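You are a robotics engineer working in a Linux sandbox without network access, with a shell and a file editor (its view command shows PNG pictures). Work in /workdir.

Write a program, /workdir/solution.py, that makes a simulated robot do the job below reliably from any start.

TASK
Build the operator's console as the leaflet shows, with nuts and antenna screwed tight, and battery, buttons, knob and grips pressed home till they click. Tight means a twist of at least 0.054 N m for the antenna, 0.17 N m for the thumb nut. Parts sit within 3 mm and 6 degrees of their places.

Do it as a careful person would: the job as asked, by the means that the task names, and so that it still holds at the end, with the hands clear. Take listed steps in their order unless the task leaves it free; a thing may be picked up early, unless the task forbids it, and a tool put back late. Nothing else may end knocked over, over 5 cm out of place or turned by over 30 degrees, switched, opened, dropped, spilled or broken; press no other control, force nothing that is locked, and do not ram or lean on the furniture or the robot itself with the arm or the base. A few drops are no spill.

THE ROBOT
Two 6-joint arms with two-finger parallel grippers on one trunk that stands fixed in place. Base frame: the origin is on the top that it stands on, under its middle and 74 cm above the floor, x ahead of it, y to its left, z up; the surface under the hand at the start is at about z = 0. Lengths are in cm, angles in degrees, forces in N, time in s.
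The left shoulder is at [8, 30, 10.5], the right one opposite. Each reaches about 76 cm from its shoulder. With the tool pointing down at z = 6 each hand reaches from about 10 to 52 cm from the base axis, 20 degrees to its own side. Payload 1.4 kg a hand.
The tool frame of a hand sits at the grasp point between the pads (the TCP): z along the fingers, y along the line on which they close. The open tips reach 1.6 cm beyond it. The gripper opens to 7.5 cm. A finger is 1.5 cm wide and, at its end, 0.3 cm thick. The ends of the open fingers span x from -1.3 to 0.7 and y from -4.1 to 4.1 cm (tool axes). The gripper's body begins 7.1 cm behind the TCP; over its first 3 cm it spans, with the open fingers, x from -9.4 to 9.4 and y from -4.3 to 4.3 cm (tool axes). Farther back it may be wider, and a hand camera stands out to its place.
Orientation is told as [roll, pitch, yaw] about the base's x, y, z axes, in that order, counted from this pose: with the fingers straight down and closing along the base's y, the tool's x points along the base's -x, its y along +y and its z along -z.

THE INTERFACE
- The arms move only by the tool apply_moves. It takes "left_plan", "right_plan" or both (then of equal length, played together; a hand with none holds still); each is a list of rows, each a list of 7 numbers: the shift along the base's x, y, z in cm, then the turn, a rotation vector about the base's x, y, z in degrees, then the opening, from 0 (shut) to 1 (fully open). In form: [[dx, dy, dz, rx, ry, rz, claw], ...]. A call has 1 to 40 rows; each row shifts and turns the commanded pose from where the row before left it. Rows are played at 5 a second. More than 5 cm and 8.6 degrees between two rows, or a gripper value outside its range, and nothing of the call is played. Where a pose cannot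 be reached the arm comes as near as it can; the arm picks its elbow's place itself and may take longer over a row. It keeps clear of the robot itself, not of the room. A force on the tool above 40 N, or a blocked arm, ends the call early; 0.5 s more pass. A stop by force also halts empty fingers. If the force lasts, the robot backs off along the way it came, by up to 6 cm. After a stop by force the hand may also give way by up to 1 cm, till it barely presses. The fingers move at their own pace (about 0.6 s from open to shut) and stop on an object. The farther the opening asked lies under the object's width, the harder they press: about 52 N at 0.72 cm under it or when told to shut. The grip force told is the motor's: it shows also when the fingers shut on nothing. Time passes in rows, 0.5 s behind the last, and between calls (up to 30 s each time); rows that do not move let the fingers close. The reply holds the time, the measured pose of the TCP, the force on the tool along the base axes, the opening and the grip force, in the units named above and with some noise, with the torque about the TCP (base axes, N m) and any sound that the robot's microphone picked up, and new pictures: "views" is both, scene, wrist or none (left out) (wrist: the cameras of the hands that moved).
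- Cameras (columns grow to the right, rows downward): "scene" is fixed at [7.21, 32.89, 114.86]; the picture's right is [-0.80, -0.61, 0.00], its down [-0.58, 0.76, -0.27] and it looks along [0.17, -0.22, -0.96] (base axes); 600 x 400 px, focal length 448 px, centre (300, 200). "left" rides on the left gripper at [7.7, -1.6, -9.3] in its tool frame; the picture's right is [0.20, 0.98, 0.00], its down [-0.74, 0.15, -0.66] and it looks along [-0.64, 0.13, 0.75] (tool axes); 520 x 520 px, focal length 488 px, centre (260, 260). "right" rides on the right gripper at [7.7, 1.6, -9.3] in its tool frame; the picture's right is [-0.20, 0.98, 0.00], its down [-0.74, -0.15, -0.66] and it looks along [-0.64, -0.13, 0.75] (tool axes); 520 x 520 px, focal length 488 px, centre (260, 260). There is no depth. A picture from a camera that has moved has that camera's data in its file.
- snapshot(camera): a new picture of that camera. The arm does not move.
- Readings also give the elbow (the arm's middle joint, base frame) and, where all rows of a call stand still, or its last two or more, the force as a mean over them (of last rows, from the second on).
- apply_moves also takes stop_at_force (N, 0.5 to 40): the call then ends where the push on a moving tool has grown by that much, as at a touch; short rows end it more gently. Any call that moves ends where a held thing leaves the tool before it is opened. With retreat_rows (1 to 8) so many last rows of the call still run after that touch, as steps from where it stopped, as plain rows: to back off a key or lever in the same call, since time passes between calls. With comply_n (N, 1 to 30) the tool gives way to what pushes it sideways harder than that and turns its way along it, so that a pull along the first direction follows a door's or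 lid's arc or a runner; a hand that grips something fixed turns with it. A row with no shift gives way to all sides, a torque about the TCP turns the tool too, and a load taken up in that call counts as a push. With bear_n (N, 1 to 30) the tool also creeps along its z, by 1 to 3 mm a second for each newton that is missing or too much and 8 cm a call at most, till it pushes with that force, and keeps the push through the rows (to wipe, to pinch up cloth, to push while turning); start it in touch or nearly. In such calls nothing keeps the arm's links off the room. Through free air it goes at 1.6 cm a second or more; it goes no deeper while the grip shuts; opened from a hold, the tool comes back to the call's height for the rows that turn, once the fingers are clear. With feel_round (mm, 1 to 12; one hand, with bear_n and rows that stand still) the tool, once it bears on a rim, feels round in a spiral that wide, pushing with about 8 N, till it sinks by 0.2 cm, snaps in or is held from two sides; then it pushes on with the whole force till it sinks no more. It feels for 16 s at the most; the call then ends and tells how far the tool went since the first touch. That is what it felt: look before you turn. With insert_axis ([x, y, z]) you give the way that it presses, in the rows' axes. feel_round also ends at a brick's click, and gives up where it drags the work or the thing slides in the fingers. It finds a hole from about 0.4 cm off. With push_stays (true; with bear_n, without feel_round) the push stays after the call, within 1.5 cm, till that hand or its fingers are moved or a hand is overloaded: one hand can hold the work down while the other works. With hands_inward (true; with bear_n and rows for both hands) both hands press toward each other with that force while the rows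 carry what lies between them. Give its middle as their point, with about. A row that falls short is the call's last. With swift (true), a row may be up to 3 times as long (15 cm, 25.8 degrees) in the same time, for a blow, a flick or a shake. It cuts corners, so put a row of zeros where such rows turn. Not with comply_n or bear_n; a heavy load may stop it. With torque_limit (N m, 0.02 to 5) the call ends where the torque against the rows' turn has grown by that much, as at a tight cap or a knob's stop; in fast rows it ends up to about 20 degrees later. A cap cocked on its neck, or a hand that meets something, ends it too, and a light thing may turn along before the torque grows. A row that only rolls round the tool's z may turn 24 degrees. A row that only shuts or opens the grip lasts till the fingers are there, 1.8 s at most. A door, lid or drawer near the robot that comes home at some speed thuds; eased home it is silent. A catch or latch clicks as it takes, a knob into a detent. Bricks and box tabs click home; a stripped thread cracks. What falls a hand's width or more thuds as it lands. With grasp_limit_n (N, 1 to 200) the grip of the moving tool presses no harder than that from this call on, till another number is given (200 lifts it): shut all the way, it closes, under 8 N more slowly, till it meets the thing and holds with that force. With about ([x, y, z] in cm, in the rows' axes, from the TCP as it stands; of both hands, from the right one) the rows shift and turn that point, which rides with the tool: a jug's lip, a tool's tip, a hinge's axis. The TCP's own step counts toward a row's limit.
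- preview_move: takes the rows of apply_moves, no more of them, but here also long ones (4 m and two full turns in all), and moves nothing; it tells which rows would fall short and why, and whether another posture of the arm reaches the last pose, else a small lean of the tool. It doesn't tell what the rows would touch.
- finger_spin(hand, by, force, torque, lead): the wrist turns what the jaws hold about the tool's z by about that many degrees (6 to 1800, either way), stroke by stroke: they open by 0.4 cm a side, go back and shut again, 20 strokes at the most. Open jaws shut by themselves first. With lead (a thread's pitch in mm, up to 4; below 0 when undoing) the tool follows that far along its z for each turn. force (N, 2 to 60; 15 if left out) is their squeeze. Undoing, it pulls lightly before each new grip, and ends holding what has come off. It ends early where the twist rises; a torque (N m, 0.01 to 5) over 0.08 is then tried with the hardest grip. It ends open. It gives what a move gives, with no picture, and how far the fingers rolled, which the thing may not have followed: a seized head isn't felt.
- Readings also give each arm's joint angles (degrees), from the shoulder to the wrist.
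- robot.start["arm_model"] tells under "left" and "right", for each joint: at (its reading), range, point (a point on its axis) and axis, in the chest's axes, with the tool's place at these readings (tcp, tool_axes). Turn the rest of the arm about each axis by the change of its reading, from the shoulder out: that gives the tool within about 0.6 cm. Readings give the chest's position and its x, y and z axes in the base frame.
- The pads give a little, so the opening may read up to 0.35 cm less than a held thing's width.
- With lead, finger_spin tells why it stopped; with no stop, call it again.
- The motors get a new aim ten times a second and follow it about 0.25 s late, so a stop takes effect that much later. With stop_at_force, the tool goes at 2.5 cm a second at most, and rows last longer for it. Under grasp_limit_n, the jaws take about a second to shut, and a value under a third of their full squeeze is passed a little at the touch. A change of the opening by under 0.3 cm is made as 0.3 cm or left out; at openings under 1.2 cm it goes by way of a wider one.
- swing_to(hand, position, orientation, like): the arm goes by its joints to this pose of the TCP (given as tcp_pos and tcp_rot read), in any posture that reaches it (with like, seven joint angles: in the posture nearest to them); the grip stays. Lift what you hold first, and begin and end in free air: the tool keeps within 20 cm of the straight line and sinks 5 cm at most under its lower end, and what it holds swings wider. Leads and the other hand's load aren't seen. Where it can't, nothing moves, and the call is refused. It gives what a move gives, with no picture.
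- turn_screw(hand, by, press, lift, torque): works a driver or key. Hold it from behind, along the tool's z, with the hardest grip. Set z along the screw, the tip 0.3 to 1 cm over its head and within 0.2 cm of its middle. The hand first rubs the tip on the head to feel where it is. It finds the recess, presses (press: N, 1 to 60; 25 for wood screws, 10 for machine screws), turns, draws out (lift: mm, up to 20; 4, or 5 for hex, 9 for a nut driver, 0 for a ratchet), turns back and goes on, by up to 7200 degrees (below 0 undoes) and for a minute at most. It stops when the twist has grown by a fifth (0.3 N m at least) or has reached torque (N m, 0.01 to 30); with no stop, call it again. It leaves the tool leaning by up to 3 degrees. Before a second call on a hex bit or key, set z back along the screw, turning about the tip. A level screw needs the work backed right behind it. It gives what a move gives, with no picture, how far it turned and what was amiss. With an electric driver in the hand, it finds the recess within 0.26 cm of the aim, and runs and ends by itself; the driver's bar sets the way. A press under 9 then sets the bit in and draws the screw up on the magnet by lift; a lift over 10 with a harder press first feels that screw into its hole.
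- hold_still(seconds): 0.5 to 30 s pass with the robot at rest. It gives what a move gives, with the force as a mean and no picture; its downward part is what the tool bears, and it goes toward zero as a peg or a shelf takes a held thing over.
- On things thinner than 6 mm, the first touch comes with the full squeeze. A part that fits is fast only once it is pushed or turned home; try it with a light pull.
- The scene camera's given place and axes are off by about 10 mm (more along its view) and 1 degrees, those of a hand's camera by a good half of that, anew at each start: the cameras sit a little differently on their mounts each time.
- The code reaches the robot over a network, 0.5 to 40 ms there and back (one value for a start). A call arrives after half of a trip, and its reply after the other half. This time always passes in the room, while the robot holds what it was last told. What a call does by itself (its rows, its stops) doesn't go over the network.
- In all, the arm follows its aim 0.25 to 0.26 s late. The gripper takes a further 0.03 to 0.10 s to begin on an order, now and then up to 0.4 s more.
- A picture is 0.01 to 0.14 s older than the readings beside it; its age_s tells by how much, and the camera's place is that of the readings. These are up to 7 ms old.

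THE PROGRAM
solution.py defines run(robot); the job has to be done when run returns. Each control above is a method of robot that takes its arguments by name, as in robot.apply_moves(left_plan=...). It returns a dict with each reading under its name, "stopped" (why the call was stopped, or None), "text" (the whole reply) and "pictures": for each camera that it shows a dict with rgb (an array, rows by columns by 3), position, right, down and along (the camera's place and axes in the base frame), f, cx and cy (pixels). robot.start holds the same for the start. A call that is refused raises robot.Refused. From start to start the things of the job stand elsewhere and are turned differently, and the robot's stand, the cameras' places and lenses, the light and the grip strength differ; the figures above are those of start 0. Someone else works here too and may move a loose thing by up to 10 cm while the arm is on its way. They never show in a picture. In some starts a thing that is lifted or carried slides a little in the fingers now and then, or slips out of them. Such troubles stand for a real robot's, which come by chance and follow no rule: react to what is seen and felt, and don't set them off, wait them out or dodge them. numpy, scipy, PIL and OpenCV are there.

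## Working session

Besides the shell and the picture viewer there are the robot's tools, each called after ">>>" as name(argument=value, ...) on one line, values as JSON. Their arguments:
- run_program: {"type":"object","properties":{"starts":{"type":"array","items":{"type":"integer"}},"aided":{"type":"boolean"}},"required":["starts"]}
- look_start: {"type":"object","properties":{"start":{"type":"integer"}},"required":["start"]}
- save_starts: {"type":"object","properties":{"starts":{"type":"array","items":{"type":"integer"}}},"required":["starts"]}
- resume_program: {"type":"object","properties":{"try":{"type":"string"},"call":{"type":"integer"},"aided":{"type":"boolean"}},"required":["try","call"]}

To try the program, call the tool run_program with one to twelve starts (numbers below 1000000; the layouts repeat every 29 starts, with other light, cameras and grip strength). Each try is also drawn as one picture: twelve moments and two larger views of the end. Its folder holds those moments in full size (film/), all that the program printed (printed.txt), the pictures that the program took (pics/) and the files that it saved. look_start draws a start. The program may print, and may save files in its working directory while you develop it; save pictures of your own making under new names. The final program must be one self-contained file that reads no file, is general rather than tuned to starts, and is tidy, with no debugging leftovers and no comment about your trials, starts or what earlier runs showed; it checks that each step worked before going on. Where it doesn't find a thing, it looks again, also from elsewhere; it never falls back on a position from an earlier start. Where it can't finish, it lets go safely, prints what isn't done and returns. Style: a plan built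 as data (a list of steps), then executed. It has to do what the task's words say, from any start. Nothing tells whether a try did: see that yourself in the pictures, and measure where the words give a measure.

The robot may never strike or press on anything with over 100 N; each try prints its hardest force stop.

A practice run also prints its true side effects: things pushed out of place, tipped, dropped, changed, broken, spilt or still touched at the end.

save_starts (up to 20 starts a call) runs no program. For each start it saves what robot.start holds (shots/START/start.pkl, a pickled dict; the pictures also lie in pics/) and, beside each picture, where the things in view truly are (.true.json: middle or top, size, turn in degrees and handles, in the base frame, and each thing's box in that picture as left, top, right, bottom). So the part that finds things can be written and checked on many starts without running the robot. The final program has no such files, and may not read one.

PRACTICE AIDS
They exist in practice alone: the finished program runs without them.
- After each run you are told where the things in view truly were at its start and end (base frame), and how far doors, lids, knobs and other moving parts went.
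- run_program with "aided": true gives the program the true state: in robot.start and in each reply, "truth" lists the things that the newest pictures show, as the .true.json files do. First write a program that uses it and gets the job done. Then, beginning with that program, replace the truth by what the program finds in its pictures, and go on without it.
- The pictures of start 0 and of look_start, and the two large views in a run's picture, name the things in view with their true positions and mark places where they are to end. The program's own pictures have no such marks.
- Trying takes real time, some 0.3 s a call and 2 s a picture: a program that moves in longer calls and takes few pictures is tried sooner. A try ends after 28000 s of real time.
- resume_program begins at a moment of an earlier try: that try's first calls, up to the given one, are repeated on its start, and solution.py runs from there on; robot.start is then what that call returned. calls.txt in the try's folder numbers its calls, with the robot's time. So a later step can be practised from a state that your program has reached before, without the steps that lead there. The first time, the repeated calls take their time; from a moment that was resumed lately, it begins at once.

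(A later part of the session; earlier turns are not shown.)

```bash
cd /workdir; cat src/i_job.py
```

```text
# ----------------------------------------------------------------------------------------------
# The job
# ----------------------------------------------------------------------------------------------

LOOKOUTS = [(31, 8), (13, 11), (46, 8), (47, 26), (33, 25), (22, 32), (13, 50), (30, 46), (47, 44), (44, 58), (28, 60)]
PITCH, IDLE_TWIST = 0.1, 0.05


class Job:
    def __init__(self, robot):
        self.robot, self.world = robot, World()
        self.arms = [Arm(robot, self.world, name) for name in ("left", "right")]
        self.wall = max(45, robot.start["left_tcp_pos"][1] + 8)

    def begin(self):
        for arm in self.arms:
            self.look(arm, self.robot.start)
            arm.swing(arm.q)
        self.survey(lambda: all(thing.known for thing in self.world.things))

    def room(self, arm, but=None):
        return Room(arm, self.wall, but)

    def look(self, arm, reply=None):
        reply = reply if reply and arm.name in reply.get("pictures", {}) else self.robot.snapshot(camera=arm.name)
        look = Look(self.world, arm, reply["pictures"][arm.name])
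        look.track_all()
        if arm.held and not look.holding:
            shown(look)  #dbg
            raise Trouble("the part has moved in the fingers")
        look.discover()
        if self.world.case.known:
            self.wall = self.world.frame(self.world.case)[1, 3] + 58
        shown(look)  #dbg
        return look

    def cloud(self, arm):
        cloud = hand_cloud(max(arm.opening, arm.claw * WIDEST))
        return np.vstack([cloud, part_cloud(arm.held.kind, arm.grip())]) if arm.held else cloud

    def drive(self, arm, goal, level=CRUISE, **options):
        room, cloud = self.room(arm), self.cloud(arm)
        path = room.route(arm.link, goal, cloud, level)
        if path is None:
            first, second = room.route(arm.link, PARK, cloud, level), room.route(PARK, goal, cloud, level)
            if first is None or second is None:
                raise Trouble("there is no free way for the arm")
            path = first + second
        return arm.move(path, **options)

    def park(self, arm, turns=(45, 25, 0)):
        """Folds an arm away, turned outward as far as the wall allows."""
        postures = PARK - np.outer(turns, np.eye(6)[0])
        goal = postures[np.append(self.room(arm).clearance(postures, self.cloud(arm))[:-1] > 2.5, True).argmax()]
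        if np.abs(arm.link - goal).max() > 5:
            try:
                self.drive(arm, goal)
            except Trouble:
                if arm.held or arm.height(PAD) < 6:
                    raise
                arm.swing(goal)

    def travel(self, arm, goal, level=CRUISE):
        """Moves an arm to a posture, with the other one out of the way, and looks."""
        self.park(self.arms[arm is self.arms[0]])
        return self.look(arm, self.drive(arm, goal, level, views="wrist"))

    def view(self, spot, distance=34.0):
        """Looks down on a spot of the table with the nearer hand."""
        spot = np.array([*spot[:2], 0.0])
        for arm in sorted(self.arms, key=lambda one: -one.side * spot[1])[:1 if abs(spot[1]) > 12 else 2]:
            for reach in (distance, 0.85 * distance, 1.15 * distance):
                posture = self.room(arm).viewpoint(spot, reach)
                if posture is not None:
                    arm.claw = 1.0
                    with suppress(Trouble):
                        return self.travel(arm, posture)
        note("NO VIEW", spot)  #dbg
        return None

    def survey(self, done, shift=0.0):
        """Looks over the table, side by side and from the middle outward, until done() says so."""
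        for side in (1, -1):
            for x, y in LOOKOUTS:
                middle = self.world.state[self.world.case.slots[1]] if self.world.case.known else 0
                if done():
                    return
                if abs(side * y - middle) < 56:
                    self.view([x + shift, side * (y + shift)])

    def find(self, name):
        """The loose things of a kind; looks again, closer and from elsewhere, until there is one."""
        world = self.world
        for shift in (0, -5, 4):
            hints = sorted((hint for hint in world.hints if hint[1] == name), key=lambda hint: -hint[0])
            world.hints = [hint for hint in world.hints if hint[1] != name]
            for _, _, place in hints[:4]:
                if not world.loose(name):
                    self.view(place, 27)
            self.survey(lambda: world.loose(name), shift)
            if world.loose(name):
                return world.loose(name)
        raise Trouble(f"the {name} is nowhere to be seen")

    def base(self, step):
        """The thing that a step's part goes onto, and the part's place on it."""
        bases = [thing for thing in self.world.things if thing.kind.name == step.base and (thing.step or step.base == "case")]
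        base = min(bases, key=lambda thing: norm(np.subtract(step.place, thing.step.place)) if thing.step else 0)
        return base, np.subtract(step.place, base.step.place if base.step else 0)

    def seat(self, step):
        base, place = self.base(step)
        return self.world.ground(base) @ pose([*place, step.seat])

    def home_in(self, arm, target, point, gap, tolerance, lever=0.0):
        """Hovers gap above the pose target(), so that lowering the shoulder alone lands a point of the tool there."""
        look = None
        for count in range(7):
            goal = target()
            height = carry(goal, point)[2]
            miss = norm(arm.miss(goal, point, lever))
            tilt = tilt_of(goal @ inv(arm.tool(arm.lowered(arm.link, point, height))))
            astray = miss > (0.5 if lever else 0.75) or tilt > 3 + 0.5 * count
            note("  home", miss * 10, "over", arm.height(point) - height, "tilt", tilt)  #dbg
            if look and not astray and miss < 1.3 * tolerance and arm.height(point) > height + 0.15:
                break
            if astray:
                hover = arm.lowered(arm.posture(goal, arm.link)[0], point, height + gap)
                arm.move(self.room(arm).column(hover, arm.height(point) - height - gap)[::-1], 0.3)
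            if not -0.25 < arm.height(point) - height - gap < 0.45:
                arm.sink(point, height + gap)
            if look:
                with suppress(Unreachable):
                    arm.trim(goal, point, lever, tolerance)
            look = self.look(arm)
        return look

    def hover(self, grip, frame):
        """Looks at a pose of a part from above, with the hand ready for a grip on it."""
        grip.arm.claw = grip.opening / WIDEST
        return self.travel(grip.arm, self.room(grip.arm).column(grip.arm.posture(frame @ grip.tool)[0], 6.5)[-1])

    def pick(self, thing, grip):
        arm, world, kind = grip.arm, self.world, thing.kind
        before = world.frame(thing)
        thing.failures.append((self.arms.index(arm), (before @ grip.tool)[:3, :3]))
        look = self.hover(grip, before)
        if thing not in look.seen:
            world.lose(thing, before[:2, 3])
        if thing not in look.seen or norm((world.frame(thing) - before)[:2, 3]) > 2:
            thing.failures = thing.failures[:-1]
            raise Trouble(f"the {kind.name} is not where it was")

        def target():
            return world.frame(thing) @ grip.tool

        if np.isinf(rate(self.room(arm, thing), target(), grip.opening, 1.5, -0.1)):
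            raise Trouble(f"something is in the way of the {kind.name}")
        self.home_in(arm, target, PAD, 0.6, 0.08, 2.0 if kind.period else 0.0)
        self.look(arm, arm.settle(PAD, carry(target(), PAD)[2], views="wrist"))
        if norm(arm.miss(target(), PAD, 0)) > 0.45:
            raise Trouble(f"the fingers are not round the middle of the {kind.name}")
        arm.pinch(thing)
        if not kind.period:
            world.state[thing.slots[2]] += yaw_of(inv(world.frame(thing)) @ arm.tool() @ pose(axes=DOWN))
        look = Look(world, arm, self.robot.snapshot(camera=arm.name)["pictures"][arm.name])
        if not look.track(thing, 0.15) or abs(arm.opening - grip.width) > (1.1 if kind.soft else 0.6):
            raise Trouble(f"the fingers have not taken the {kind.name} properly")
        arm.held, arm.hold, thing.known = thing, inv(arm.camera()) @ world.frame(thing), False
        arm.felt = np.zeros(3)
        note("GRIP", kind.name, arm.name, "opening", arm.opening, "pad in part", carry(inv(arm.grip()), PAD), "off", step_of(inv(grip.tool) @ inv(arm.grip())))  #dbg
        shown(look)  #dbg

    def bring(self, arm, frame, rise):
        """Carries the held part to rise above a pose or one that is as good; returns the turn between the two."""
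        kind = arm.held.kind
        turns = np.array([pose(yaw=yaw) for yaw in range(0, 360, kind.period or 10)])
        for _ in range(4):
            room, grip = self.room(arm), arm.grip()
            tools = frame @ turns @ inv(grip)
            costs = np.min([rate(room, pose(UP * lift) @ tools, arm.opening + LET_GO, min(rise, 2.5) - lift) + 20 * lift
                            for lift in (0, 0.4)], axis=0)
            if not np.isfinite(costs.min()):
                raise Trouble("the hand cannot get there with this grip")
            if kind.tight:
                costs -= 0.2 * np.cumprod([np.roll(np.isfinite(costs), count) for count in range(20)], axis=0).sum(0)
            best = costs.argmin()
            self.travel(arm, room.column(arm.posture(tools[best])[0], rise)[-1], 3)
            if norm(step_of(inv(grip) @ arm.grip()) / [1, 1, 1, 10, 10, 10]) < 0.5:
                return turns[best]
        raise Trouble("the part keeps sliding in the fingers")

    def let_go(self, arm):
        """Opens the fingers, rises and looks down."""
        arm.held = None
        if arm.pinching:
            arm.spread(LET_GO + (arm.pinching.kind.widths[0] if arm.pinching.kind.soft else arm.opening + 0.2))
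        return self.look(arm, arm.move(self.room(arm).column(arm.link, 6.5)[1:], 0.4, views="wrist"))

    def set_down(self, arm, frame):
        thing = arm.held
        frame = frame @ self.bring(arm, frame, 2.5)
        point = arm.grip()[:3, 3]
        arm.move(self.room(arm).column(arm.posture(frame @ inv(arm.grip()), arm.link)[0], 2)[::-1], 0.2, False)
        arm.sink(point, -0.2, 2)
        arm.relax()
        there = arm.tool() @ arm.grip()
        self.world.put(thing, [*there[:2, 3], yaw_of(there)], (0.3, 0.3, 3))
        self.let_go(arm)

    def plan(self, step):
        """The best way to a step's seat for one of its parts; where there is none, the parts get a closer look."""
        for gape in GAPES:
            things = [thing for thing in self.world.things if thing.step == step] or self.find(step.part)
            if any(feet_near(self.world.frame(thing)) for thing in things):
                for arm in self.arms:
                    self.park(arm)
            plan = min((Planner([self.room(arm, thing) for arm in self.arms], thing, self.seat(step), step, gape)
                        for thing in things), key=lambda one: one.cost)
            note("PLAN", step.part, plan.cost, plan.grip.arm.name, plan.frame[:2, 3], "lean", np.degrees(np.arcsin(-plan.grip.tool[2, :2])), None if plan.relay is None else plan.relay[:2, 3], gape)  #dbg
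            if np.isfinite(plan.cost):
                return plan
            self.view(plan.frame[:2, 3], 27)
        raise Trouble(f"no grip suits the {step.part}")

    def fetch(self, step):
        """Takes a step's part in a grip with which it can be fitted; returns the arm that has it."""
        for _ in range(3):
            plan = self.plan(step)
            if step.gate and plan.relay is None:
                self.hover(plan.grip, self.seat(step))
            self.pick(plan.thing, plan.grip)
            if plan.relay is None:
                return plan.grip.arm
            self.set_down(plan.grip.arm, plan.relay)
        raise Trouble(f"the {step.part} cannot be brought to its place")

    def engage(self, arm, step):
        """Brings the held part into its pocket or onto its pin. A first touch beside a pin's middle tells its height."""
        thing, lever = arm.held, arm.held.kind.lever
        turned = self.bring(arm, self.seat(step), max(step.entry + 1.8, step.gate + 2.4) - step.seat)

        def approach(height, aside, gap, tolerance):
            def target():
                return self.seat(step) @ turned @ pose(UP * (height - step.seat)) @ inv(arm.grip()) @ pose([0, aside, 0])
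            self.home_in(arm, target, arm.grip()[:3, 3], gap, tolerance, lever)

        def sunk():
            """How far under the entry the part seems to have got."""
            self.look(arm, arm.play([arm.aim], views="wrist"))
            note("SUNK", step.part, aside, "below entry", step.entry - arm.level(), step_of(inv(self.seat(step) @ turned) @ arm.tool() @ arm.grip()))  #dbg
            tell(self, arm.reply, [step.part])  #dbg
            return step.entry - arm.level()

        if step.gate:
            approach(step.gate, 0, 1.1, 0.15)
            arm.sink(arm.grip()[:3, 3], step.gate - 0.7)
        asides = [0.55, -0.65] if step.base != "case" or step.action == "screw" else []
        least, arm.clicked = 0.45, False
        for _ in range(6):
            aside = asides.pop(0) if asides else 0
            approach(step.entry, aside, 0.6, 0.12 if aside else 0.05)
            reach, force = (0.5, 3) if aside else (0.4 if step.action == "screw" else 0.8, 4)
            arm.sink(arm.grip()[:3, 3], step.entry - reach, force)
            under = sunk()
            if arm.clicked or not aside and (under > least or arm.wiggle(lever)):
                base, place = self.base(step)
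                rest = pose(UP * (step.entry - (under if under > least else sunk())))
                self.world.put(thing, [*place, yaw_of(turned)], (0.06, 0.06, 0.3 + 0.8 / max(lever, 1)), rest, base)
                thing.step, thing.known = step, False
                return
            if under < 0.35 or not aside:
                ray, asides = unit(arm.hold[:3, 3]), []
                arm.felt += ray * (under - 0.06) / (arm.camera()[2, :3] @ ray)
            least = 0.23
            arm.sink(arm.grip()[:3, 3], step.entry + 0.7)
        raise Trouble(f"the {step.part} does not go in")

    def lay(self, arm, step):
        point, kind = arm.grip()[:3, 3], arm.held.kind
        for _ in range(3):
            arm.push(point, max(arm.level() - step.seat, 0), 3)
            reply = arm.reply  #dbg
            note("PUSH lay", step_of(inv(self.seat(step)) @ arm.tool() @ arm.grip()), reply[arm.name + "_force"])  #dbg
            tell(self, reply, [step.part])  #dbg
            if kind.soft or arm.level() < step.seat + 0.45:
                return
            arm.push(point, 0.2, 3)
            if not arm.wiggle(kind.lever):
                break
        arm.held.step = None
        raise Trouble(f"the {step.part} does not go down")

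    def press(self, arm, step):
        for force in (8, 14, 20):
            if arm.clicked:
                return
            arm.push(arm.grip()[:3, 3], 0.2, force)
            reply = arm.reply  #dbg
            note("PUSH", force, step_of(inv(self.seat(step)) @ arm.tool() @ arm.grip()), reply[arm.name + "_force"])  #dbg
            tell(self, reply, [step.part])  #dbg
        if not arm.clicked:
            arm.held.step = None
            raise Trouble(f"the {step.part} does not click")

    def stroke(self, arm, point, twists, enough, pace):
        """Turns what the hand grips as far as the wrist goes, a little at a time; returns the angle and the twist."""
        postures, done, twist = arm.orbit(arm.tool(), carry(arm.tool(), point), -1)[1:], 0, 0.0
        while done < len(postures) and twist < enough:
            part = postures[done:done + (1 if twist > 0.05 else pace)]
            twists.append(arm.move(part, 0.95, False)[arm.name + "_torque"][2])
            done, twist = done + len(part), twists[-1] - np.median(twists)
            note("SPUN", done * NOTCH, "twist", twist, twists[-1], arm.reply[arm.name + "_force"], "pad", arm.height(PAD))  #dbg
            tell(self, arm.reply, ["thumb nut", "antenna"])  #dbg
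        return done * NOTCH, twist

    def regrip(self, arm, thing):
        """Opens the fingers round a part on its thread, turns them back and shuts them again."""
        width, height = arm.opening, thing.rest[2, 3] + thing.kind.level
        arm.relax()
        arm.held = None
        arm.spread(width + 2.0)

        def target():
            yaw = yaw_of(arm.tool() @ pose(axes=DOWN))
            return pose([*self.world.ground(thing)[:2, 3], height], turn([0, 0, yaw]) @ DOWN) @ pose(-PAD)

        look = self.look(arm, arm.move(arm.orbit(target(), carry(target(), PAD), 1), free=False, views="wrist"))
        note("SPUN back", carry(arm.tool(), PAD) - carry(target(), PAD), "rest", thing.rest[2, 3])  #dbg
        look.gauge(thing)  #dbg
        if abs(arm.height(PAD) - height) > 0.25:
            arm.settle(PAD, height)
        arm.trim(target(), PAD, 0, 0.15)
        arm.pinch(thing)
        note("SPUN grip", carry(arm.tool(), PAD) - carry(target(), PAD), arm.opening)  #dbg
        if abs(arm.opening - width) > 0.35:
            raise Trouble(f"the fingers have missed the {thing.kind.name}")

    def screw(self, arm, step):
        thing, point, twists = arm.held, arm.grip()[:3, 3], [IDLE_TWIST] * 5
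        enough, height = thing.kind.tight + 0.11, thing.rest[2, 3]
        arm.relax()
        for _ in range(50):
            angle, twist = self.stroke(arm, point, twists, enough, 4 if height > step.seat + 0.17 else 2)
            height -= PITCH * angle / 360
            thing.rest[2, 3], point = max(height, step.seat), PAD
            note("STROKE", angle, height, twist)  #dbg
            if twist >= enough:
                return
            if height < step.seat - 0.5:
                break
            self.regrip(arm, thing)
        raise Trouble(f"the {step.part} does not get tight")

    def leave(self, arm, thing):
        """Lets go of a fitted part and checks, by how far the hand got and by a picture, that it is down on its seat."""
        step = thing.step
        felt = arm.level() - step.seat if step.action == "lay" and not thing.kind.soft else 0.0
        arm.relax()
        look = self.let_go(arm)
        thing.rest[2, 3], thing.known = step.seat, True
        match = look.gauge(thing)
        if match.edges < 0.45:
            match = (self.view(self.seat(step)[:2, 3], 30) or look).gauge(thing)
        if match.edges < 0.3 and step.action == "lay":
            self.world.lose(thing, self.seat(step)[:2, 3])
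            raise Trouble(f"the {step.part} is not in its place")
        if felt + match.step[2] > 0.8:
            raise Trouble(f"the {step.part} is not down on its seat")

    def install(self, step):
        """Does one step of the plan, anew from what is seen where something goes wrong; tells whether it is done."""
        for _ in range(8):
            try:
                arm = self.fetch(step)
                thing = arm.held
                if not thing.step:
                    self.engage(arm, step)
                getattr(self, step.action)(arm, step)
                self.leave(arm, thing)
                tell(self, arm.reply, [step.part])  #dbg
                note("DONE", step.part)  #dbg
                return True
            except (Trouble, self.robot.Refused) as trouble:
                note("TROUBLE", str(trouble))  #dbg
                self.recover(step)
        return False

    def recover(self, step):
        """Leaves the hands empty and in free air."""
        for arm in self.arms:
            thing = arm.held
            if arm.pinching:
                with suppress(Trouble):
                    arm.relax()
            if thing and not thing.step and arm.opening > 0.5:
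                places = free_places(self.room(arm), thing.kind, [arm], arm.tool()[:2, 3])
                for frame in [*islice(places, 6), self.world.ground(thing)]:
                    if arm.held:
                        with suppress(Trouble):
                            self.set_down(arm, frame)
            elif thing and not thing.step:
                self.world.lose(thing, arm.tool()[:2, 3])
            if arm.pinching or arm.height(PAD) < CRUISE:
                with suppress(Trouble):
                    self.let_go(arm)
        for thing in self.world.things:
            thing.known |= thing.step == step


def run(robot):
    job, undone = Job(robot), list(PLAN)
    job.begin()
    while undone and job.install(undone[0]):
        undone.pop(0)
    for arm in job.arms:
        with suppress(Trouble, robot.Refused):
            job.park(arm)
    print("Not done: " + ", ".join(step.part for step in undone) if undone else "The console is built.")
```

```bash
cd /workdir; cat x_run.py; cat harness.py; cat src/f_hand.py
```

```text
RESUME=None;UPTO=19
def run(robot):
    import traceback
    if RESUME: job=restore(robot,f'/workdir/runs/{RESUME[0]}/ck{RESUME[1]:02d}.pkl');first=RESUME[1]
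    else:
        job=Job(Recorder(robot));first=0
        job.begin()
    n=first
    try:
        for n in range(first,UPTO):
            checkpoint(job,n)
            _STATE['limit']=min(_STATE['clock']+650,2700) if _STATE['clock'] else 9999
            if not job.install(PLAN[n]):
                print('FAILED step',n);break
        else:
            checkpoint(job,UPTO)
            for arm in job.arms: job.park(arm)
    except Exception as e:
        print('step',n,repr(e));note(traceback.format_exc())
    print('cpu',round(_tm.process_time()))
# development only: logging around the real program
import pickle as _pk, time as _tm, os as _os
np.set_printoptions(precision=2, suppress=True, linewidth=220)
_LOG = None
_STATE = dict(calls=0, clock=0.0, looks=0, last=None)
def note(*items):
    global _LOG
    if _LOG is None: _LOG = open(_os.environ.get("NOTES", "notes.txt"), "w", buffering=1)
    print(f"[{_STATE['calls']} {_STATE['clock']:.0f}s]", *(f"{x:.2f}" if isinstance(x, (float, np.floating)) else x for x in items), file=_LOG)
def _pack(reply):
    d = {k: v for k, v in reply.items() if k != "pictures"}
    d["pictures"] = {c: {**{a: b for a, b in p.items() if a != "rgb"}, "png": cv2.imencode(".png", p["rgb"][:, :, ::-1])[1]} for c, p in (reply.get("pictures") or {}).items()}
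    return d
class Recorder:
    def __init__(s, robot, calls=0):
        s._r = robot; s.start = robot.start; s.Refused = robot.Refused; _STATE["calls"] = calls
        s._f = open("log.pkl", "wb"); _pk.dump(("start", {}, _pack(robot.start)), s._f)
    def __getattr__(s, name):
        if name.startswith("_"): raise AttributeError(name)
        def call(**k):
            if _STATE["clock"] > _STATE.get("limit", 1e9): raise RuntimeError("dev time limit")
            reply = getattr(s._r, name)(**k)
            _STATE["calls"] += 1; _STATE["clock"] = reply.get("clock", _STATE["clock"])
            _pk.dump((name, k, _pack(reply)), s._f); s._f.flush()
            extra = [l for l in reply["text"].split("\n") if l and not l.startswith(("clock", "left", "right", "chest", "taken", "stops so far"))]
            if extra and name not in ("snapshot", "preview_move"): note("TEXT", name, extra)
            return reply
        return call
def shown(look):
    P = look.picture; im = (255 * np.clip(P.smooth[:, :, ::-1] / 200, 0, 1) ** 0.7).astype(np.uint8)
    im = cv2.resize(im, None, fx=2, fy=2, interpolation=cv2.INTER_CUBIC)
    things = [t for t in look.world.things if t.known and P.frames(*look.body(t))]
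    hand = P.hand
    items = [(*look.body(t), look.around(*look.body(t), [o for o in things if o is not t]), (255, 0, 255) if t in look.seen else (0, 0, 255), hand) for t in things]
    items += [(*b, [], (0, 255, 0), [h for h in hand if h is not b]) for b in hand]
    for shape, frame, others, colour, P.hand in items:
        for px in Edges(P, shape, frame, others, most=500).pixels:
            x, y = np.round((px + .5) * 2 - .5).astype(int); im[y:y + 2, x:x + 2] = colour
    P.hand = hand
    _os.makedirs("looks", exist_ok=True); cv2.imwrite(f"looks/{_STATE['calls']:04d}.jpg", im, [1, 88])
    if _STATE.get("dump") is None: _STATE["dump"] = open("looks.pkl", "wb")
    w, a = look.world, look.arm
    _pk.dump(dict(call=_STATE["calls"], arm=a.name, camera=a.camera(), mount=a.mount(), opening=a.opening, gain=list(a.gains), held=a.held and (a.held.kind.name, a.hold, a.felt),
                  things=[(t.kind.name, w.frame(t), t in look.seen, t.step and t.step.place) for t in w.things if t.known]), _STATE["dump"]); _STATE["dump"].flush()
    note("LOOK", look.arm.name, look.arm.tool()[:3, 3], "seen", [t.kind.name for t in look.seen])

def checkpoint(job, index):
    robot = job.robot; job.robot = None
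    for a in job.arms: a.robot = None; a.reply = None
    class P(_pk.Pickler):
        def persistent_id(s, o):
            if isinstance(o, Kind): return ("kind", o.name)
            if isinstance(o, Step): return ("step", next(i for i, x in enumerate(PLAN) if x is o))
            if isinstance(o, type) and globals().get(o.__name__) is o: return ("class", o.__name__)
        def reducer_override(s, o):
            if type(o) in (Job, Arm, World, Thing, Chain): return object.__new__, (type(o),), o.__dict__
            return NotImplemented
    with open(f"ck{index:02d}.pkl", "wb") as f: P(f).dump((job, _STATE["calls"]))
    job.robot = robot
    for a in job.arms: a.robot = robot
    note("CHECKPOINT", index, "call", _STATE["calls"])
def restore(robot, path):
    class U(_pk.Unpickler):
        def persistent_load(s, k): return KINDS[k[1]] if k[0] == "kind" else PLAN[k[1]] if k[0] == "step" else globals()[k[1]]
    job, calls = U(open(path, "rb")).load()
    job.robot = Recorder(robot, calls)
    for a in job.arms: a.robot = job.robot; a.__dict__.setdefault("clicked", False); a.__dict__.setdefault("pinching", None); "gains" in a.__dict__ or a.__dict__.update(gains=[a.gain])
    for a in job.arms:
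        if "sent" not in a.__dict__: a.read(robot.start); a.swing(a.q); a.lag[:] = a.lag.mean(0)
    for a in job.arms: a.chain.range[2, 0] = STRAIGHTEST; a.lag = a.lag.clip(-0.8, 0.8)
    for t in job.world.things: t.__dict__.setdefault("failures", [])
    return job
def tell(job, reply, names):
    for t in reply.get("truth") or []:
        if t["name"] in names and t["foot_top_z"][0] > 0.2: note("TRUTH", t["name"], np.array(t["centre"]), t.get("yaw"), "tilt", t.get("tilt"), "foot", t["foot_top_z"])
NOTCH = 6.0


class Trouble(Exception):
    """Something did not go as planned; the step is taken up again from what is seen."""


class Unreachable(Trouble):
    """The robot has not gone all the way, to keep clear of itself."""


class Arm:
    """One arm. Postures are angles of its links, as they would read without the play of the gears."""

    def __init__(self, robot, world, name):
        self.robot, self.world, self.name = robot, world, name
        self.side = 1 if name == "left" else -1
        self.chain = Chain(robot.start["arm_model"][name], np.array(robot.start["chest position"]))
        self.slots = np.arange(len(ARM_DOUBT)) + (name == "right") * len(ARM_DOUBT)
        self.gains, self.mounted = [(0.87, 0.94, 1.03)], False
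        self.pinching = self.held = self.hold = self.felt = self.link = None
        self.lag, self.claw, self.clicked = np.zeros((2, 6)), 1.0, False
        self.read(robot.start)
        self.aim, self.sent = self.q.copy(), self.chain.place(self.q)

    def read(self, reply):
        axes = Rotation.from_euler("xyz", reply[self.name + "_tcp_rot"], degrees=True).as_matrix() @ DOWN
        angles = np.array(reply[self.name + "_joint angles"])[JOINTS]
        self.q = self.chain.solve(pose(reply[self.name + "_tcp_pos"], axes), angles)[0]
        self.link = self.q if self.link is None else np.clip(self.link, self.q - PLAY, self.q + PLAY)
        self.opening, self.reply = reply[self.name + "_opening"], reply
        self.clicked |= any(sound in str(reply.get("heard")) for sound in ("snap", "click"))
        return reply

    def error(self, q):
        state = self.world.state[self.slots]
        return state[OFFSETS] + state[SLACK] + SAG * self.chain.weight(q)

    def true(self, q):
        return q + self.error(q)

    def stand(self):
        return nudge(self.world.state[self.slots[STAND]])

    def mount(self):
        return MOUNTS[self.name] @ nudge(self.world.state[self.slots[MOUNT]])

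    def tool(self, q=None):
        return self.stand() @ self.chain.place(self.true(self.link if q is None else q))

    def camera(self):
        return self.tool() @ self.mount()

    def grip(self):
        """The pose of what the hand holds, in the tool's frame."""
        return self.mount() @ pose(self.felt) @ self.hold

    def posture(self, goal, near=None):
        """The postures that bring the tool to the goals, and how far they stay from the joints' limits."""
        goal = inv(self.stand()) @ goal
        if near is None:
            away = goal[..., :2, 3] - self.chain.pivots[0, :2]
            near = np.tile([0.0, 15, 85, 65, 90, 0], away.shape[:-1] + (1,))
            near[..., 0] = -self.side * np.degrees(np.arctan2(away[..., 1], away[..., 0]))
            near[..., 5] = wrap(self.side * np.degrees(np.arctan2(-goal[..., 0, 1], goal[..., 1, 1])) + near[..., 0])
        q, miss = self.chain.solve(goal, near)
        q = wrap(q - self.error(q))
        return q, np.where(miss < 0.02, self.chain.margin(q), -10)

    def play(self, aims, **options):
        """Commands these joint angles, one for each row or more where they lie too far apart."""
        ends = np.array([self.aim, *aims, *[aims[-1]] * ("views" in options)])
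        counts = np.ceil(1.08 * strides(self.chain.place(ends))).clip(1).astype(int)
        aims = np.vstack([ends[:1], *(np.linspace(a, b, count + 1)[1:] for a, b, count in zip(ends, ends[1:], counts))])
        for first in range(1, len(aims), 40):
            rows, sent = rows_of(self.sent, self.chain.place(aims[first:first + 40]), self.claw)
            reply = self.read(self.robot.apply_moves(**{self.name + "_plan": rows}, **options))
            self.aim, self.sent = aims[first + len(rows) - 1], sent
            if reply["stopped"]:
                self.swing(self.q)
                raise Trouble(reply["stopped"])
            if "out of reach" in reply["text"]:
                note("STOPPED", [v for k, v in reply.items() if "out of reach" in k])  #dbg
                self.swing(aims[max(np.abs(aims - self.q).max(1).argmin() - 2, 0)])
                raise Unreachable("the arm cannot get there")
        return reply

    def lead(self, q, way):
        """How far the command has to lead a link that is to move this way."""
        return way * (self.chain.drag(q) + PLAY + np.where(way > 0, self.lag[0], self.lag[1]))

    def move(self, path, pace=0.8, free=True, **options):
        """Moves through postures at a share of full speed, easing in and out so that the soft joints do not swing."""
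        path = np.array([self.link, *path])
        fine = np.vstack([path[:1], *(np.linspace(a, b, 9)[1:] for a, b in zip(path, path[1:]))])
        lengths = np.maximum(strides(self.chain.place(fine)), np.abs(np.diff(fine[:, :3], axis=0)).max(1) / 9)
        marks = np.r_[0, np.cumsum(lengths + 1e-6)]
        speeds = np.convolve(np.ones(int(np.ceil(marks[-1] / pace))), np.ones(4 if free else 2))
        rows = np.array([np.interp(marks[-1] * speeds.cumsum() / speeds.sum(), marks, joint) for joint in fine.T]).T
        return self.follow(rows, free, **options)

    def follow(self, rows, free=True, **options):
        """Plays one posture a row. Joints that are to stay are left to their friction."""
        lifts = [self.load(row, PAD, -self.held.kind.weight if self.held else 0) for row in rows]
        aims, link, turned, offset, way = [], self.link, self.link, self.aim - self.link - lifts[0], np.zeros(6)
        for row in rows:
            moving = np.abs(row - link) > 0.06
            turned = np.where(moving & (np.sign(row - link) != way), link, turned)
            way, link = np.where(moving, np.sign(row - link), way), np.where(moving, row, link)
            aims.append(row + np.where(way == 0, 0.7 * offset, self.lead(row, way)))
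        self.link = turned
        reply = self.play(np.add(aims, lifts), **options)
        if free and np.abs(link - self.link).max() > 3:
            note("DRIFT", link - self.link)  #dbg
            reply = self.swing(self.aim)
            if np.abs(link - self.link).max() > 5:
                self.swing(self.q)
                raise Unreachable("the arm does not follow")
        late = way * (link - self.link) * (np.abs(link - turned) > 0.45)
        note("    late", late, "way", way.astype(int))  #dbg
        if free:
            self.lag = np.clip(self.lag + 0.25 * np.clip(late, -0.6, 0.6) * [way > 0, way < 0], -0.8, 0.8)
        return reply

    def height(self, point, q=None):
        return carry(self.tool(q), point)[2]

    def level(self):
        """The height of the held part's underside."""
        return self.height(self.grip()[:3, 3])

    def ascent(self, q, point):
        """The joints' turns that raise a point of the tool by a centimetre: the shoulder's alone, unless it is near."""
        motions = self.chain.motions(self.true(q), point)
        share = np.clip((0.85 + unit(motions[1, :3])[2]) / 0.15, 0, 1)
        way = -(1 - share) * np.eye(6)[1] / norm(motions[1, :3]) + share * np.linalg.solve(motions.T, np.eye(6)[2])
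        return way / (way @ motions[:, 2])

    def lowered(self, q, point, height):
        """The posture in which a point of the tool has been brought to this height."""
        for _ in range(4):
            q = q + np.clip(height - self.height(point, q), -3, 3) * self.ascent(q, point)
        return q

    def miss(self, goal, point, lever):
        """By how much, across and in yaw at the end of a lever, lowering the shoulder would miss the goal."""
        tool = self.tool(self.lowered(self.link, point, carry(goal, point)[2]))
        yaw = turn_of(goal[:3, :3] @ tool[:3, :3].T)[2]
        return np.r_[(carry(goal, point) - carry(tool, point))[:2], np.radians(yaw) * lever]

    def trim(self, goal, point, lever, tolerance):
        """Takes out a small miss with the wrist. A joint cannot creep, so for a short step it backs off first."""
        joints = [3, 4, 5] if lever else [3, 4]
        for _ in range(4):
            miss = self.miss(goal, point, lever)
            note("   trim", miss * 10)  #dbg
            if norm(miss) < tolerance:
                return
            motions = self.chain.motions(self.true(self.link), point)
            motions -= motions[:, 2:3] * (self.ascent(self.link, point) @ motions)
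            effects = (motions[joints][:, [0, 1, 5]] * [1, 1, np.radians(lever)]).T
            step = np.zeros(6)
            step[joints] = np.linalg.lstsq(effects, miss, rcond=0.03)[0].clip(-3, 3)
            sizes = np.abs(step[joints]) * np.linalg.norm(effects, axis=0)
            step[joints] *= sizes >= min(0.55 * tolerance, sizes.max())
            run = np.sign(step) * np.maximum(np.abs(step), 0.8)
            self.follow([self.link + step - share * run for share in (1, 1, 0.5, 0.15, 0)])

    def load(self, q, point, force):
        """How far the joints have to be commanded beyond a posture to bear down with a force."""
        return self.chain.torques(self.true(q), carry(self.chain.place(self.true(q)), point), -force * UP) / STIFFNESS

    def sink(self, point, height, force=0.0, **options):
        """Brings a point of the tool to a height with the shoulder alone, ready to bear on what it meets."""
        landing = self.lowered(self.link, point, height)
        landing[1] += self.load(landing, point, force)[1]
        count = int(abs(self.height(point) - self.height(point, landing)) / 0.3) + 2
        return self.follow(np.linspace(self.link, landing, count + 1)[1:], not force, **options)

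    def settle(self, point, height, **options):
        """Lowers a point of the tool to a height in free air, again where the shoulder stuck or overshot."""
        aim = height
        for tries in (4, 3, 2, 1, 0):
            reply = self.sink(point, aim, **options)
            error = self.height(point) - height
            note("   settle", error)  #dbg
            if abs(error) < (0.18 if tries else 0.4):
                return reply
            aim = np.clip(aim - 0.6 * error, height - 0.6, height + 0.6)
            if error < 0:
                self.sink(point, height + 1)
        raise Trouble("the hand does not get down")

    def push(self, point, depth, force, **options):
        """Goes straight down by depth and then bears on a point of the tool with a growing force."""
        q = self.posture(pose(-depth * UP) @ self.tool(), self.link)[0]
        load = self.load(q, point, force)
        load += np.clip(q - self.link + load, -1, 1) * self.chain.drag(q)
        if depth > 0.5:
            self.follow(np.linspace(self.link, q, int(depth / 0.35) + 3)[1:], False)
        return self.play(np.linspace(self.aim, q + load, int(force / 6) + 3)[1:], **options)

    def wiggle(self, lever):
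        """Rubs the held part round in growing circles, bearing on as before; tells whether it has dropped in.

        A long part swings about its two ends in turn, which lie at the length of lever from its middle.
        """
        centre, start, phases = self.aim, self.tool() @ self.grip(), np.linspace(0, 2 * np.pi, 15)[1:]
        turns = np.linalg.inv(self.chain.motions(centre, self.grip()[:3, 3]))
        for count in range(11):
            x, y = (0.45 + 0.08 * count) * np.array([np.sin(phases), np.cos(phases)])
            yaws = (-1) ** count * np.degrees(y / lever) if lever > 4 else 0 * y
            self.play(centre + np.c_[np.c_[x, y] @ start[:2, :2].T, np.zeros((len(y), 3)), yaws] @ turns)
            shift = (self.tool() @ self.grip() - start)[:3, 3]
            note("   wiggle", count, shift)  #dbg
            if shift[2] < -0.25 or norm(shift[:2]) > 0.5:
                break
        self.play([centre])
        return shift[2] < -0.25

    def orbit(self, tool, axis, way):
        """The postures of a tool that turns one way about an upright axis, as far as it can."""
        yaws = way * np.arange(0, 241, NOTCH)
        near = self.link + self.side * np.outer(yaws, np.eye(6)[5])
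        postures, margins = self.posture(np.array([pose(axis, yaw=yaw) @ pose(-axis) @ tool for yaw in yaws]), near)
        usable = ((margins[1:] > 3) | (np.diff(margins) > 0)) & (np.abs(np.diff(postures, axis=0)).max(1) < 2 * NOTCH)
        return postures[:1 + np.append(usable, False).argmin()]

    def relax(self, **options):
        return self.play(np.linspace(self.aim, self.q, 4)[1:], **options)

    def swing(self, q):
        """Commands a posture outright, which makes the commanded pose known again after a stop."""
        frame = self.chain.place(q)
        angles = Rotation.from_matrix(frame[:3, :3] @ DOWN).as_euler("xyz", degrees=True)
        try:
            self.read(self.robot.swing_to(hand=self.name, position=frame[:3, 3].tolist(), orientation=angles.tolist(),
                                          like=np.insert(q, 2, 0).tolist()))
        except self.robot.Refused as refusal:
            note("REFUSED", refusal)  #dbg
            q = self.q
        self.aim, self.sent = q, self.chain.place(q)
        return {**self.reply, "pictures": {}}

    def spread(self, opening):
        self.claw, self.pinching = float(np.clip(opening / WIDEST, 0, 1)), None
        return self.play([self.aim], grasp_limit_n=200)

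    def pinch(self, thing):
        self.claw, self.pinching = 0.0, thing
        self.play([self.aim], grasp_limit_n=7 if thing.kind.soft else 200)
        if thing.kind.soft:
            self.play([self.aim] * 3)


def rows_of(frame, goals, claw):
    """The rows from a pose through the goals, in hundredths as the robot takes them, and the pose that they lead to."""
    rows = []
    for goal in goals:
        row = np.r_[goal[:3, 3] - frame[:3, 3], turn_of(goal[:3, :3] @ frame[:3, :3].T)].round(2) + 0.0
        frame = pose(frame[:3, 3] + row[:3], turn(row[3:]) @ frame[:3, :3])
        rows.append([*row.tolist(), float(min(claw, 1))])
    return rows, frame


def strides(frames):
    """The steps between poses, in units of the longest row."""
    shifts = np.linalg.norm(np.diff(frames[:, :3, 3], axis=0), axis=1)
    turns = np.degrees(np.arccos(np.clip(((frames[1:, :3, :3] * frames[:-1, :3, :3]).sum((1, 2)) - 1) / 2, -1, 1)))
    return np.maximum(shifts / 5, turns / 8.6)
```

```bash
cd /workdir; cat src/g_paths.py src/h_plan.py
```

```text
# ----------------------------------------------------------------------------------------------
# Room to move: the hand as a cloud of balls, everything else as upright boxes with round corners
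# ----------------------------------------------------------------------------------------------

PARK = np.array([0.0, -38.0, 112.0, 82.0, 90.0, 0.0])
CRUISE = 8.5
TRUNK = [[0, 0, 0, 5.5, 5.5, 5.5, -1, 13], [0, 0, 0, 4, 4, 4, -1, 200],
         *([6, y, 0, 3.4, 10.2, 1, -1, 2] for y in (-30, 30)), *([6, y, 0, 4, 4, 4, -1, 15] for y in (-30, 30))]
FEET = np.array([[6, 30], [6, -30], [0, 0]])


def feet_near(frame):
    """The ways from a pose to those feet of the arms and the trunk that a hand there might meet."""
    return [way for way in FEET - frame[:2, 3] if norm(way) < 20]


def between(a, b, spacing):
    return np.linspace(a, b, int(np.linalg.norm(np.subtract(b, a), axis=-1).max() / spacing) + 2)


def finger_cloud():
    rings = np.vstack([between(a, b, 0.9)[:-1] for a, b in zip(FINGER, FINGER[1:])])
    return np.vstack([between(ring[a], ring[b], 0.7) for ring in rings for a, b in ((0, 1), (3, 2))])


def body_cloud():
    under = [(x, y, -7.9, 0.8) for x in np.linspace(-8.7, 8.7, 14) for y in np.linspace(-3.7, 3.7, 7)]
    sides = [(x, y, -10.5, 2.3) for x in np.linspace(-7.6, 7.9, 6) for y in (-2.5, 2.5)]
    return np.array(under + sides + [(-4.4, 0, -14, 5.5)])


FINGER_CLOUD, BODY_CLOUD = finger_cloud(), body_cloud()


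def hand_cloud(opening):
    one = np.c_[FINGER_CLOUD + [0, opening / 2, 0], np.zeros(len(FINGER_CLOUD))]
    return np.vstack([one, one * [1, -1, 1, 1], BODY_CLOUD])


def part_cloud(kind, frame):
    """The sides and the underside of a part."""
    points = []
    for rings, _ in kind.bulk:
        rings = rings[:, ::2] if rings.shape[1] > 12 and np.ptp(rings[0], axis=0).max() < 5 else rings
        lines = [*zip(rings[0], rings[-1]), *zip(rings[0], np.roll(rings[0], 1, 0)), *zip(rings[0], rings[0, ::-1])]
        points += [between(a, b, 1.0) for a, b in lines]
    points = np.unique((np.vstack(points) / 0.3).round(), axis=0) * 0.3
    return np.c_[carry(frame, points), np.zeros(len(points))]


def boxes_of(kind, ground, rest):
    """Rows of x, y, yaw, half length, half width, corner radius, bottom and top."""
    rows = []
    for rings, _ in kind.bulk:
        points = carry(rest, rings.reshape(-1, 3))
        low, high = points.min(0), points.max(0)
        half, middle = (high - low)[:2] / 2, (high + low) / 2
        corner = (half.sum() - np.abs(points - middle)[:, :2].sum(1).max()) / (2 - np.sqrt(2))
        rows.append([*carry(ground, middle)[:2], yaw_of(ground), *half, min(corner, *half), -1, high[2]])
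    return rows


class Room:
    """What an arm has to keep clear of."""

    def __init__(self, arm, wall, but=None):
        self.arm, world = arm, arm.world
        self.boxes = [*TRUNK, [0, wall + 50, 0, 200, 50, 0, -1, 200], [8, -30 * arm.side, 0, 22, 7, 5, 14, 50]]
        for thing in world.things:
            if thing.known and thing is not but:
                self.boxes += boxes_of(thing.kind, world.ground(thing), thing.rest)

    def gaps(self, balls, table=True, boxes=None):
        """How far each ball (x, y, z, radius) stays from everything, up to 3 cm."""
        flat = balls.reshape(-1, 4).astype(np.float32)
        x, y, z, radius = np.ascontiguousarray(flat.T)
        gaps = np.minimum(z - radius, 3) if table else np.full(len(z), 3.0)
        low, high = (flat[:, :3] - flat[:, 3:]).min(0) - 3, (flat[:, :3] + flat[:, 3:]).max(0) + 3
        for cx, cy, yaw, length, width, corner, bottom, top in boxes or self.boxes:
            cos, sin = np.cos(np.radians(yaw)), np.sin(np.radians(yaw))
            dx, dy = abs(cos) * length + abs(sin) * width, abs(sin) * length + abs(cos) * width
            if cx + dx < low[0] or cx - dx > high[0] or cy + dy < low[1] or cy - dy > high[1] or top < low[2]:
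                continue
            near = np.flatnonzero((np.abs(x - cx) - radius < dx + 3) & (np.abs(y - cy) - radius < dy + 3)
                                  & (z - radius < top + 3))
            u = np.abs((x[near] - cx) * cos + (y[near] - cy) * sin) - length + corner
            v = np.abs((y[near] - cy) * cos - (x[near] - cx) * sin) - width + corner
            side = np.hypot(u.clip(0), v.clip(0)) + np.maximum(u, v).clip(None, 0) - corner
            over = np.maximum(z[near] - top, bottom - z[near])
            gap = np.hypot(side.clip(0), over.clip(0)) + np.maximum(side, over).clip(None, 0)
            gaps[near] = np.minimum(gaps[near], gap - radius[near])
        return gaps.reshape(balls.shape[:-1])

    def balls(self, postures, cloud):
        tool, pivots, _ = self.arm.chain.links(self.arm.true(postures))
        tool, pivots = self.arm.stand() @ tool, carry(self.arm.stand(), pivots)
        points = cloud[:, :3] @ tool[:, :3, :3].swapaxes(1, 2) + tool[:, None, :3, 3]
        points = np.concatenate([points, pivots[:, 2:5], (pivots[:, 2:3] + pivots[:, 3:4]) / 2], 1)
        radii = np.broadcast_to(np.r_[cloud[:, 3], 6, 5, 4.5, 5][:, None], points.shape[:2] + (1,))
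        return np.concatenate([points, radii], 2)

    def clearance(self, postures, cloud, table=True):
        return self.gaps(self.balls(postures, cloud), table).min(1) if len(postures) else np.zeros(0)

    def retreat(self, tools, rise):
        """The shifts that take tools up by rise and, close to the arm's foot, away from that between the jaws."""
        away = (tools[..., :3, 3] - self.arm.chain.pivots[0]) * [1, 1, 0]
        free = unit(np.cross(tools[..., :3, 1], UP))
        run = np.clip(17 - np.linalg.norm(away, axis=-1, keepdims=True), 0, max(rise - 1.5, 0))
        return UP * rise + run * free * (free * unit(away)).sum(-1, keepdims=True)

    def permits(self, tool, opening):
        """Asks the robot whether it finds the way down to a pose clear of its own body."""
        arm = self.arm
        down = self.column(arm.posture(tool)[0], 7)[::-1]
        frames = arm.chain.place(np.vstack([np.linspace(arm.aim, down[0], 9)[1:-1], down]))
        rows = rows_of(arm.sent, frames, opening / WIDEST)[0]
        return "fall short" not in arm.robot.preview_move(**{arm.name + "_plan": rows})["text"]

    def risk(self, tool, opening):
        """What it costs that the hand comes close to the robot's own body at a pose."""
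        cost = np.inf
        for spare, price in ((0.4, 4.0), (1.3, 0.0)):
            if not all(self.permits(pose([*spare * unit(way), -0.2]) @ tool, opening) for way in feet_near(tool)):
                break
            cost = price
        return cost

    def column(self, q, height):
        """Postures above q, a centimetre apart; where the wrist is at its end the tool tips over."""
        arm, count = self.arm, int(np.ceil(max(height, 0.01)))
        tool = arm.tool(q)
        goals = np.array([pose(self.retreat(tool, rise)) @ tool for rise in np.linspace(0, height, count + 1)])
        postures, margins = arm.posture(goals, q)
        postures[0] = q
        for number in range(1, count + 1):
            if margins[number] < 2 or np.abs(postures[number] - postures[number - 1]).max() > 9:
                postures[number], margins[number + 1:] = postures[number - 1], 0
                slopes = arm.chain.motions(postures[number], PAD)[:3, :3]
                shift = goals[number, :3, 3] - goals[number - 1, :3, 3]
                postures[number, :3] += np.linalg.solve(slopes @ slopes.T + 3e-4 * np.eye(3), slopes @ shift)
        return postures

    def route(self, start, goal, cloud, level=0.0):
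        """A way up, across and down again, as low as it can be but not under level; None if there is none."""
        lows = [(ball[:, 2] - ball[:, 3]).min() for ball in self.balls(np.array([start, goal]), cloud)]
        for top in np.arange(max(level, min(lows)), max(22, min(lows) + 1), 1.5):
            up, down = self.column(start, max(top - lows[0], 0)), self.column(goal, max(top - lows[1], 0))
            count = int(4 * strides(self.arm.chain.place(np.linspace(up[-1], down[-1], 6))).sum()) + 2
            across = np.linspace(up[-1], down[-1], min(count, 60))
            balls = self.balls(across, cloud)
            if (balls[..., 2] - balls[..., 3]).min() > level - 0.5 and self.gaps(balls).min() > 1.2:
                return [*up[1:], *down[::-1]]
        return None

    def viewpoint(self, spot, distance):
        """A posture from which the hand's camera looks down on a spot as steeply as it can."""
        arm = self.arm
        views = [(slant, turn([0, 0, bearing]) @ turn([0, slant, 0]) @ turn([0, 0, roll]) @ DOWN)
                 for slant in (0, 12, 24, 36) for bearing in range(0, 360 if slant else 1, 45)
                 for roll in range(0, 360, 30)]
        cameras = np.array([pose(spot - axes @ [0, -0.08 * distance, distance], axes) for _, axes in views])
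        postures, margins = arm.posture(cameras @ inv(arm.mount()))
        costs = np.array([slant for slant, _ in views]) + 0.08 * np.abs(postures - arm.link).max(1)
        usable = np.flatnonzero(margins > 4)
        balls = self.balls(postures[usable], hand_cloud(WIDEST)[::3]) if len(usable) else np.zeros((0, 1, 4))
        usable = usable[(self.gaps(balls).min(1) > 2.9) & (balls[..., 2].min(1) > CRUISE)] if len(usable) else usable
        return postures[usable[costs[usable].argmin()]] if len(usable) else None
# ----------------------------------------------------------------------------------------------
# The plan, in the leaflet's order
# ----------------------------------------------------------------------------------------------

# A part goes onto a base at a place in the console; its underside first meets that at entry and ends at seat.
# A wide part has to pass other things closely before that, from the height gate on.
Step = namedtuple("Step", "part base place entry seat action gate", defaults=[0.0])

PLAN = [
    *[Step("joystick module", "case", at, POCKET, FLOOR, "lay") for at in STICKS],
    Step("radio module", "case", RADIO, POCKET, FLOOR, "lay"),
    Step("battery", "case", BATTERY, POCKET, FLOOR, "press"),
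    Step("circuit board", "case", (0, 0), 2.1, STANDOFF, "lay", RIM),
    Step("face panel", "case", (0, 0), STUD, RIM, "lay", STICK),
    *[Step("thumb nut", "case", at, STUD, FACE, "screw") for at in STUDS],
    Step("antenna", "radio module", RADIO, STEM, 4.5, "screw"),
    *[Step(name + " button", "circuit board", at, STEM, 4.6, "press") for name, (_, at) in KEYS.items()],
    Step("stop button", "circuit board", STOP, STEM, 4.6, "press"),
    Step("dial knob", "circuit board", DIAL, STEM, 4.5, "press"),
    *[Step("dust boot", "joystick module", at, STICK, FACE, "lay") for at in STICKS],
    *[Step("ball grip", "joystick module", at, STICK, 7.0, "press") for at in STICKS],
]


# ----------------------------------------------------------------------------------------------
# Choosing a hand and a grip, and a place to set a part down where no single grip will do
# ----------------------------------------------------------------------------------------------

LEANS = np.array([0, 8, -8, 16, -16, 25, -25, 35, -35, 45, -45])
LEAN_COST = {"lay": 0.08, "press": 0.25, "screw": 1e3}
RELAY_COST = 9.0
GAPES, LET_GO = (1.8, 1.0), 0.8
Grip = namedtuple("Grip", "arm tool width opening")


def grips_of(kind):
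    """Poses of the tool on a part, and the part's width there, as (like turns, unlike turns, leans) arrays."""
    yaws = np.arange(0, 360, 90 if kind.period else 15).reshape(-1, max(kind.period // 90, 1))
    levels = np.maximum(kind.level, 0.8 + 0.5 * np.sin(np.radians(np.abs(LEANS))))
    tools = np.array([[pose(UP * level, turn([0, 0, yaw]) @ turn([0, -lean, 0]) @ DOWN) @ pose(-PAD)
                       for lean, level in zip(LEANS, levels)] for yaw in yaws.ravel()]).reshape(*yaws.shape, -1, 4, 4)
    widths = np.array(kind.widths)[yaws // 90 % len(kind.widths)]
    return tools, np.broadcast_to(widths[..., None], tools.shape[:3])


def rate(room, tools, openings, rise, spare=0.12):
    """The costs of working at these poses of the tool, coming straight down from rise above them."""
    arm, flat = room.arm, tools.reshape(-1, 4, 4)
    openings, costs = np.broadcast_to(openings, tools.shape[:-2]).ravel(), np.full(len(flat), np.inf)
    postures, margins = arm.posture(flat)
    least = 1.5 + 12 * spare
    usable = np.flatnonzero(margins > least)
    if len(usable):
        margins[usable] = np.minimum(margins[usable], arm.posture(pose(UP * rise) @ flat[usable], postures[usable])[1])
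        usable = usable[margins[usable] > least]
    for opening in np.unique(openings[usable]):
        chosen = usable[openings[usable] == opening]
        balls = room.balls(postures[chosen], hand_cloud(opening))
        shifts = [np.pad(room.retreat(flat[chosen], height), ((0, 0), (0, 1)))[:, None] for height in (0, 1.5, 4)]
        gaps = np.min([room.gaps(balls + shift, table=False).min(1) for shift in shifts], axis=0)
        sight = np.degrees(np.arccos(-(flat[chosen] @ arm.mount())[:, 2, 2]))
        cost = 25 / margins[chosen] + 8 * (1 - gaps).clip(0) ** 2 + (sight - 45).clip(0) / 5
        costs[chosen] = np.where(np.minimum(gaps, (balls[..., 2] - balls[..., 3]).min(1)) > spare, cost, np.inf)
    return costs.reshape(tools.shape[:-2])


def free_places(room, kind, arms, near):
    """Free places on the table for a thing, those first that suit these arms."""
    frames = np.array([pose([x, y, 0], yaw=yaw) for x in range(13, 50, 2) for y in range(-48, 49, 2)
                       for yaw in range(0, kind.period or 1, 30)])
    spots = frames[:, :2, 3]
    strain = sum(((np.linalg.norm(spots - arm.chain.pivots[0, :2], axis=1) - 33) / 6) ** 2 for arm in arms)
    strain += np.linalg.norm(spots - near, axis=1) / 20
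    length, width = kind.shape.corners[:, :2, None].max(0)
    cloud = np.array([(*x, *y, 0.3) for x in between(-length, length, 2) for y in between(-width, width, 2)])
    chosen = []
    for frame in frames[strain.argsort()]:
        if all(norm(frame[:2, 3] - other[:2, 3]) > 3.5 or abs(yaw_of(inv(frame) @ other)) > 20 for other in chosen):
            gap = room.gaps(np.c_[carry(frame, cloud), np.zeros(len(cloud))], table=False).min()
            if gap > (1.6 if kind.shape.size > 10 else 2.2):
                chosen.append(frame)
                yield frame


class Planner:
    """The cheapest way for a loose thing to a seat: its cost, the grip and, if it needs one, a relay on the table."""

    def __init__(self, rooms, thing, seat, step, gape):
        self.rooms, self.thing, self.gape, self.asked, kind = rooms, thing, gape, set(), thing.kind
        self.tools, self.widths = grips_of(kind)
        self.frame = rooms[0].arm.world.frame(thing)
        rise = max(step.entry + 1, step.gate) - step.seat
        self.drops = np.array([rate(room, seat @ self.tools, self.widths + LET_GO, rise) for room in rooms]).min(1)
        self.drops = self.drops * (2 if kind.tight else 1) + LEAN_COST[step.action] * np.abs(LEANS)
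        self.picks = self.takes(self.tools)
        self.cost, self.grip = self.pair(self.picks, self.drops, self.tools, True)
        self.relay = None
        if self.cost > self.drops.min() + RELAY_COST + 3:
            self.seek_relay(*self.awkward_picks())

    def on_table(self, frame, tools):
        return np.array([rate(room, frame @ tools, self.widths + self.gape, 1.5) for room in self.rooms])

    def takes(self, tools):
        """The costs of taking the thing where it is; grips like those that have failed cost more."""
        costs = self.on_table(self.frame, tools)
        for side, axes in self.thing.failures:
            costs[side] += 5 * (((self.frame @ tools)[..., :3, :3] * axes).sum((-1, -2)) > 2.85)
        return costs

    def awkward_picks(self):
        """Where the hand has no room to take a thing squarely, it tilts across its jaws."""
        anywhere = np.zeros(self.drops.shape)
        choices = [(self.pair(self.picks, anywhere, self.tools, True)[0], self.picks, self.tools)]
        for tilt in (9, -9, 16, -16) if choices[0][0] > 7 else ():
            tools = pose(UP * 0.025 * abs(tilt)) @ self.tools @ pose(PAD, turn([tilt, 0, 0])) @ pose(-PAD)
            picks = self.takes(tools) + 3 + 0.25 * abs(tilt)
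            choices.append((self.pair(picks, anywhere, tools, True)[0], picks, tools))
        return min(choices, key=lambda choice: choice[0])[1:]

    def pair(self, picks, drops, tools, ask=False):
        """The best grip for both ends of a carry. The robot may be asked whether its body leaves room for it."""
        while True:
            totals = picks + drops[:, None] + 0.03 * np.abs(LEANS)
            best = np.unravel_index(totals.argmin(), totals.shape)
            room, tool, width = self.rooms[best[0]], tools[best[1:]], self.widths[best[1:]]
            if not ask or np.isinf(totals[best]) or (room, tool.tobytes()) in self.asked:
                return totals[best], Grip(room.arm, tool, width, width + self.gape)
            self.asked.add((room, tool.tobytes()))
            picks[best] += room.risk(self.frame @ tool, width + self.gape)

    def seek_relay(self, picks, tools):
        least = picks.min() + self.drops.min() + RELAY_COST
        arms = [self.rooms[costs.reshape(2, -1).min(1).argmin()].arm for costs in (picks, self.drops)]
        places = free_places(self.rooms[0], self.thing.kind, arms, self.frame[:2, 3])
        for count, frame in zip(range(60 if np.isfinite(least) else 0), places):
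            there = self.on_table(frame, self.tools)
            first, grip = self.pair(picks, there.min(1), tools, True)
            cost = first + self.pair(there, self.drops, self.tools)[0] + RELAY_COST - 4
            if cost < self.cost:
                self.cost, self.grip, self.relay = cost, grip, frame
            if self.cost < least + 0.3 * count:
                return
```

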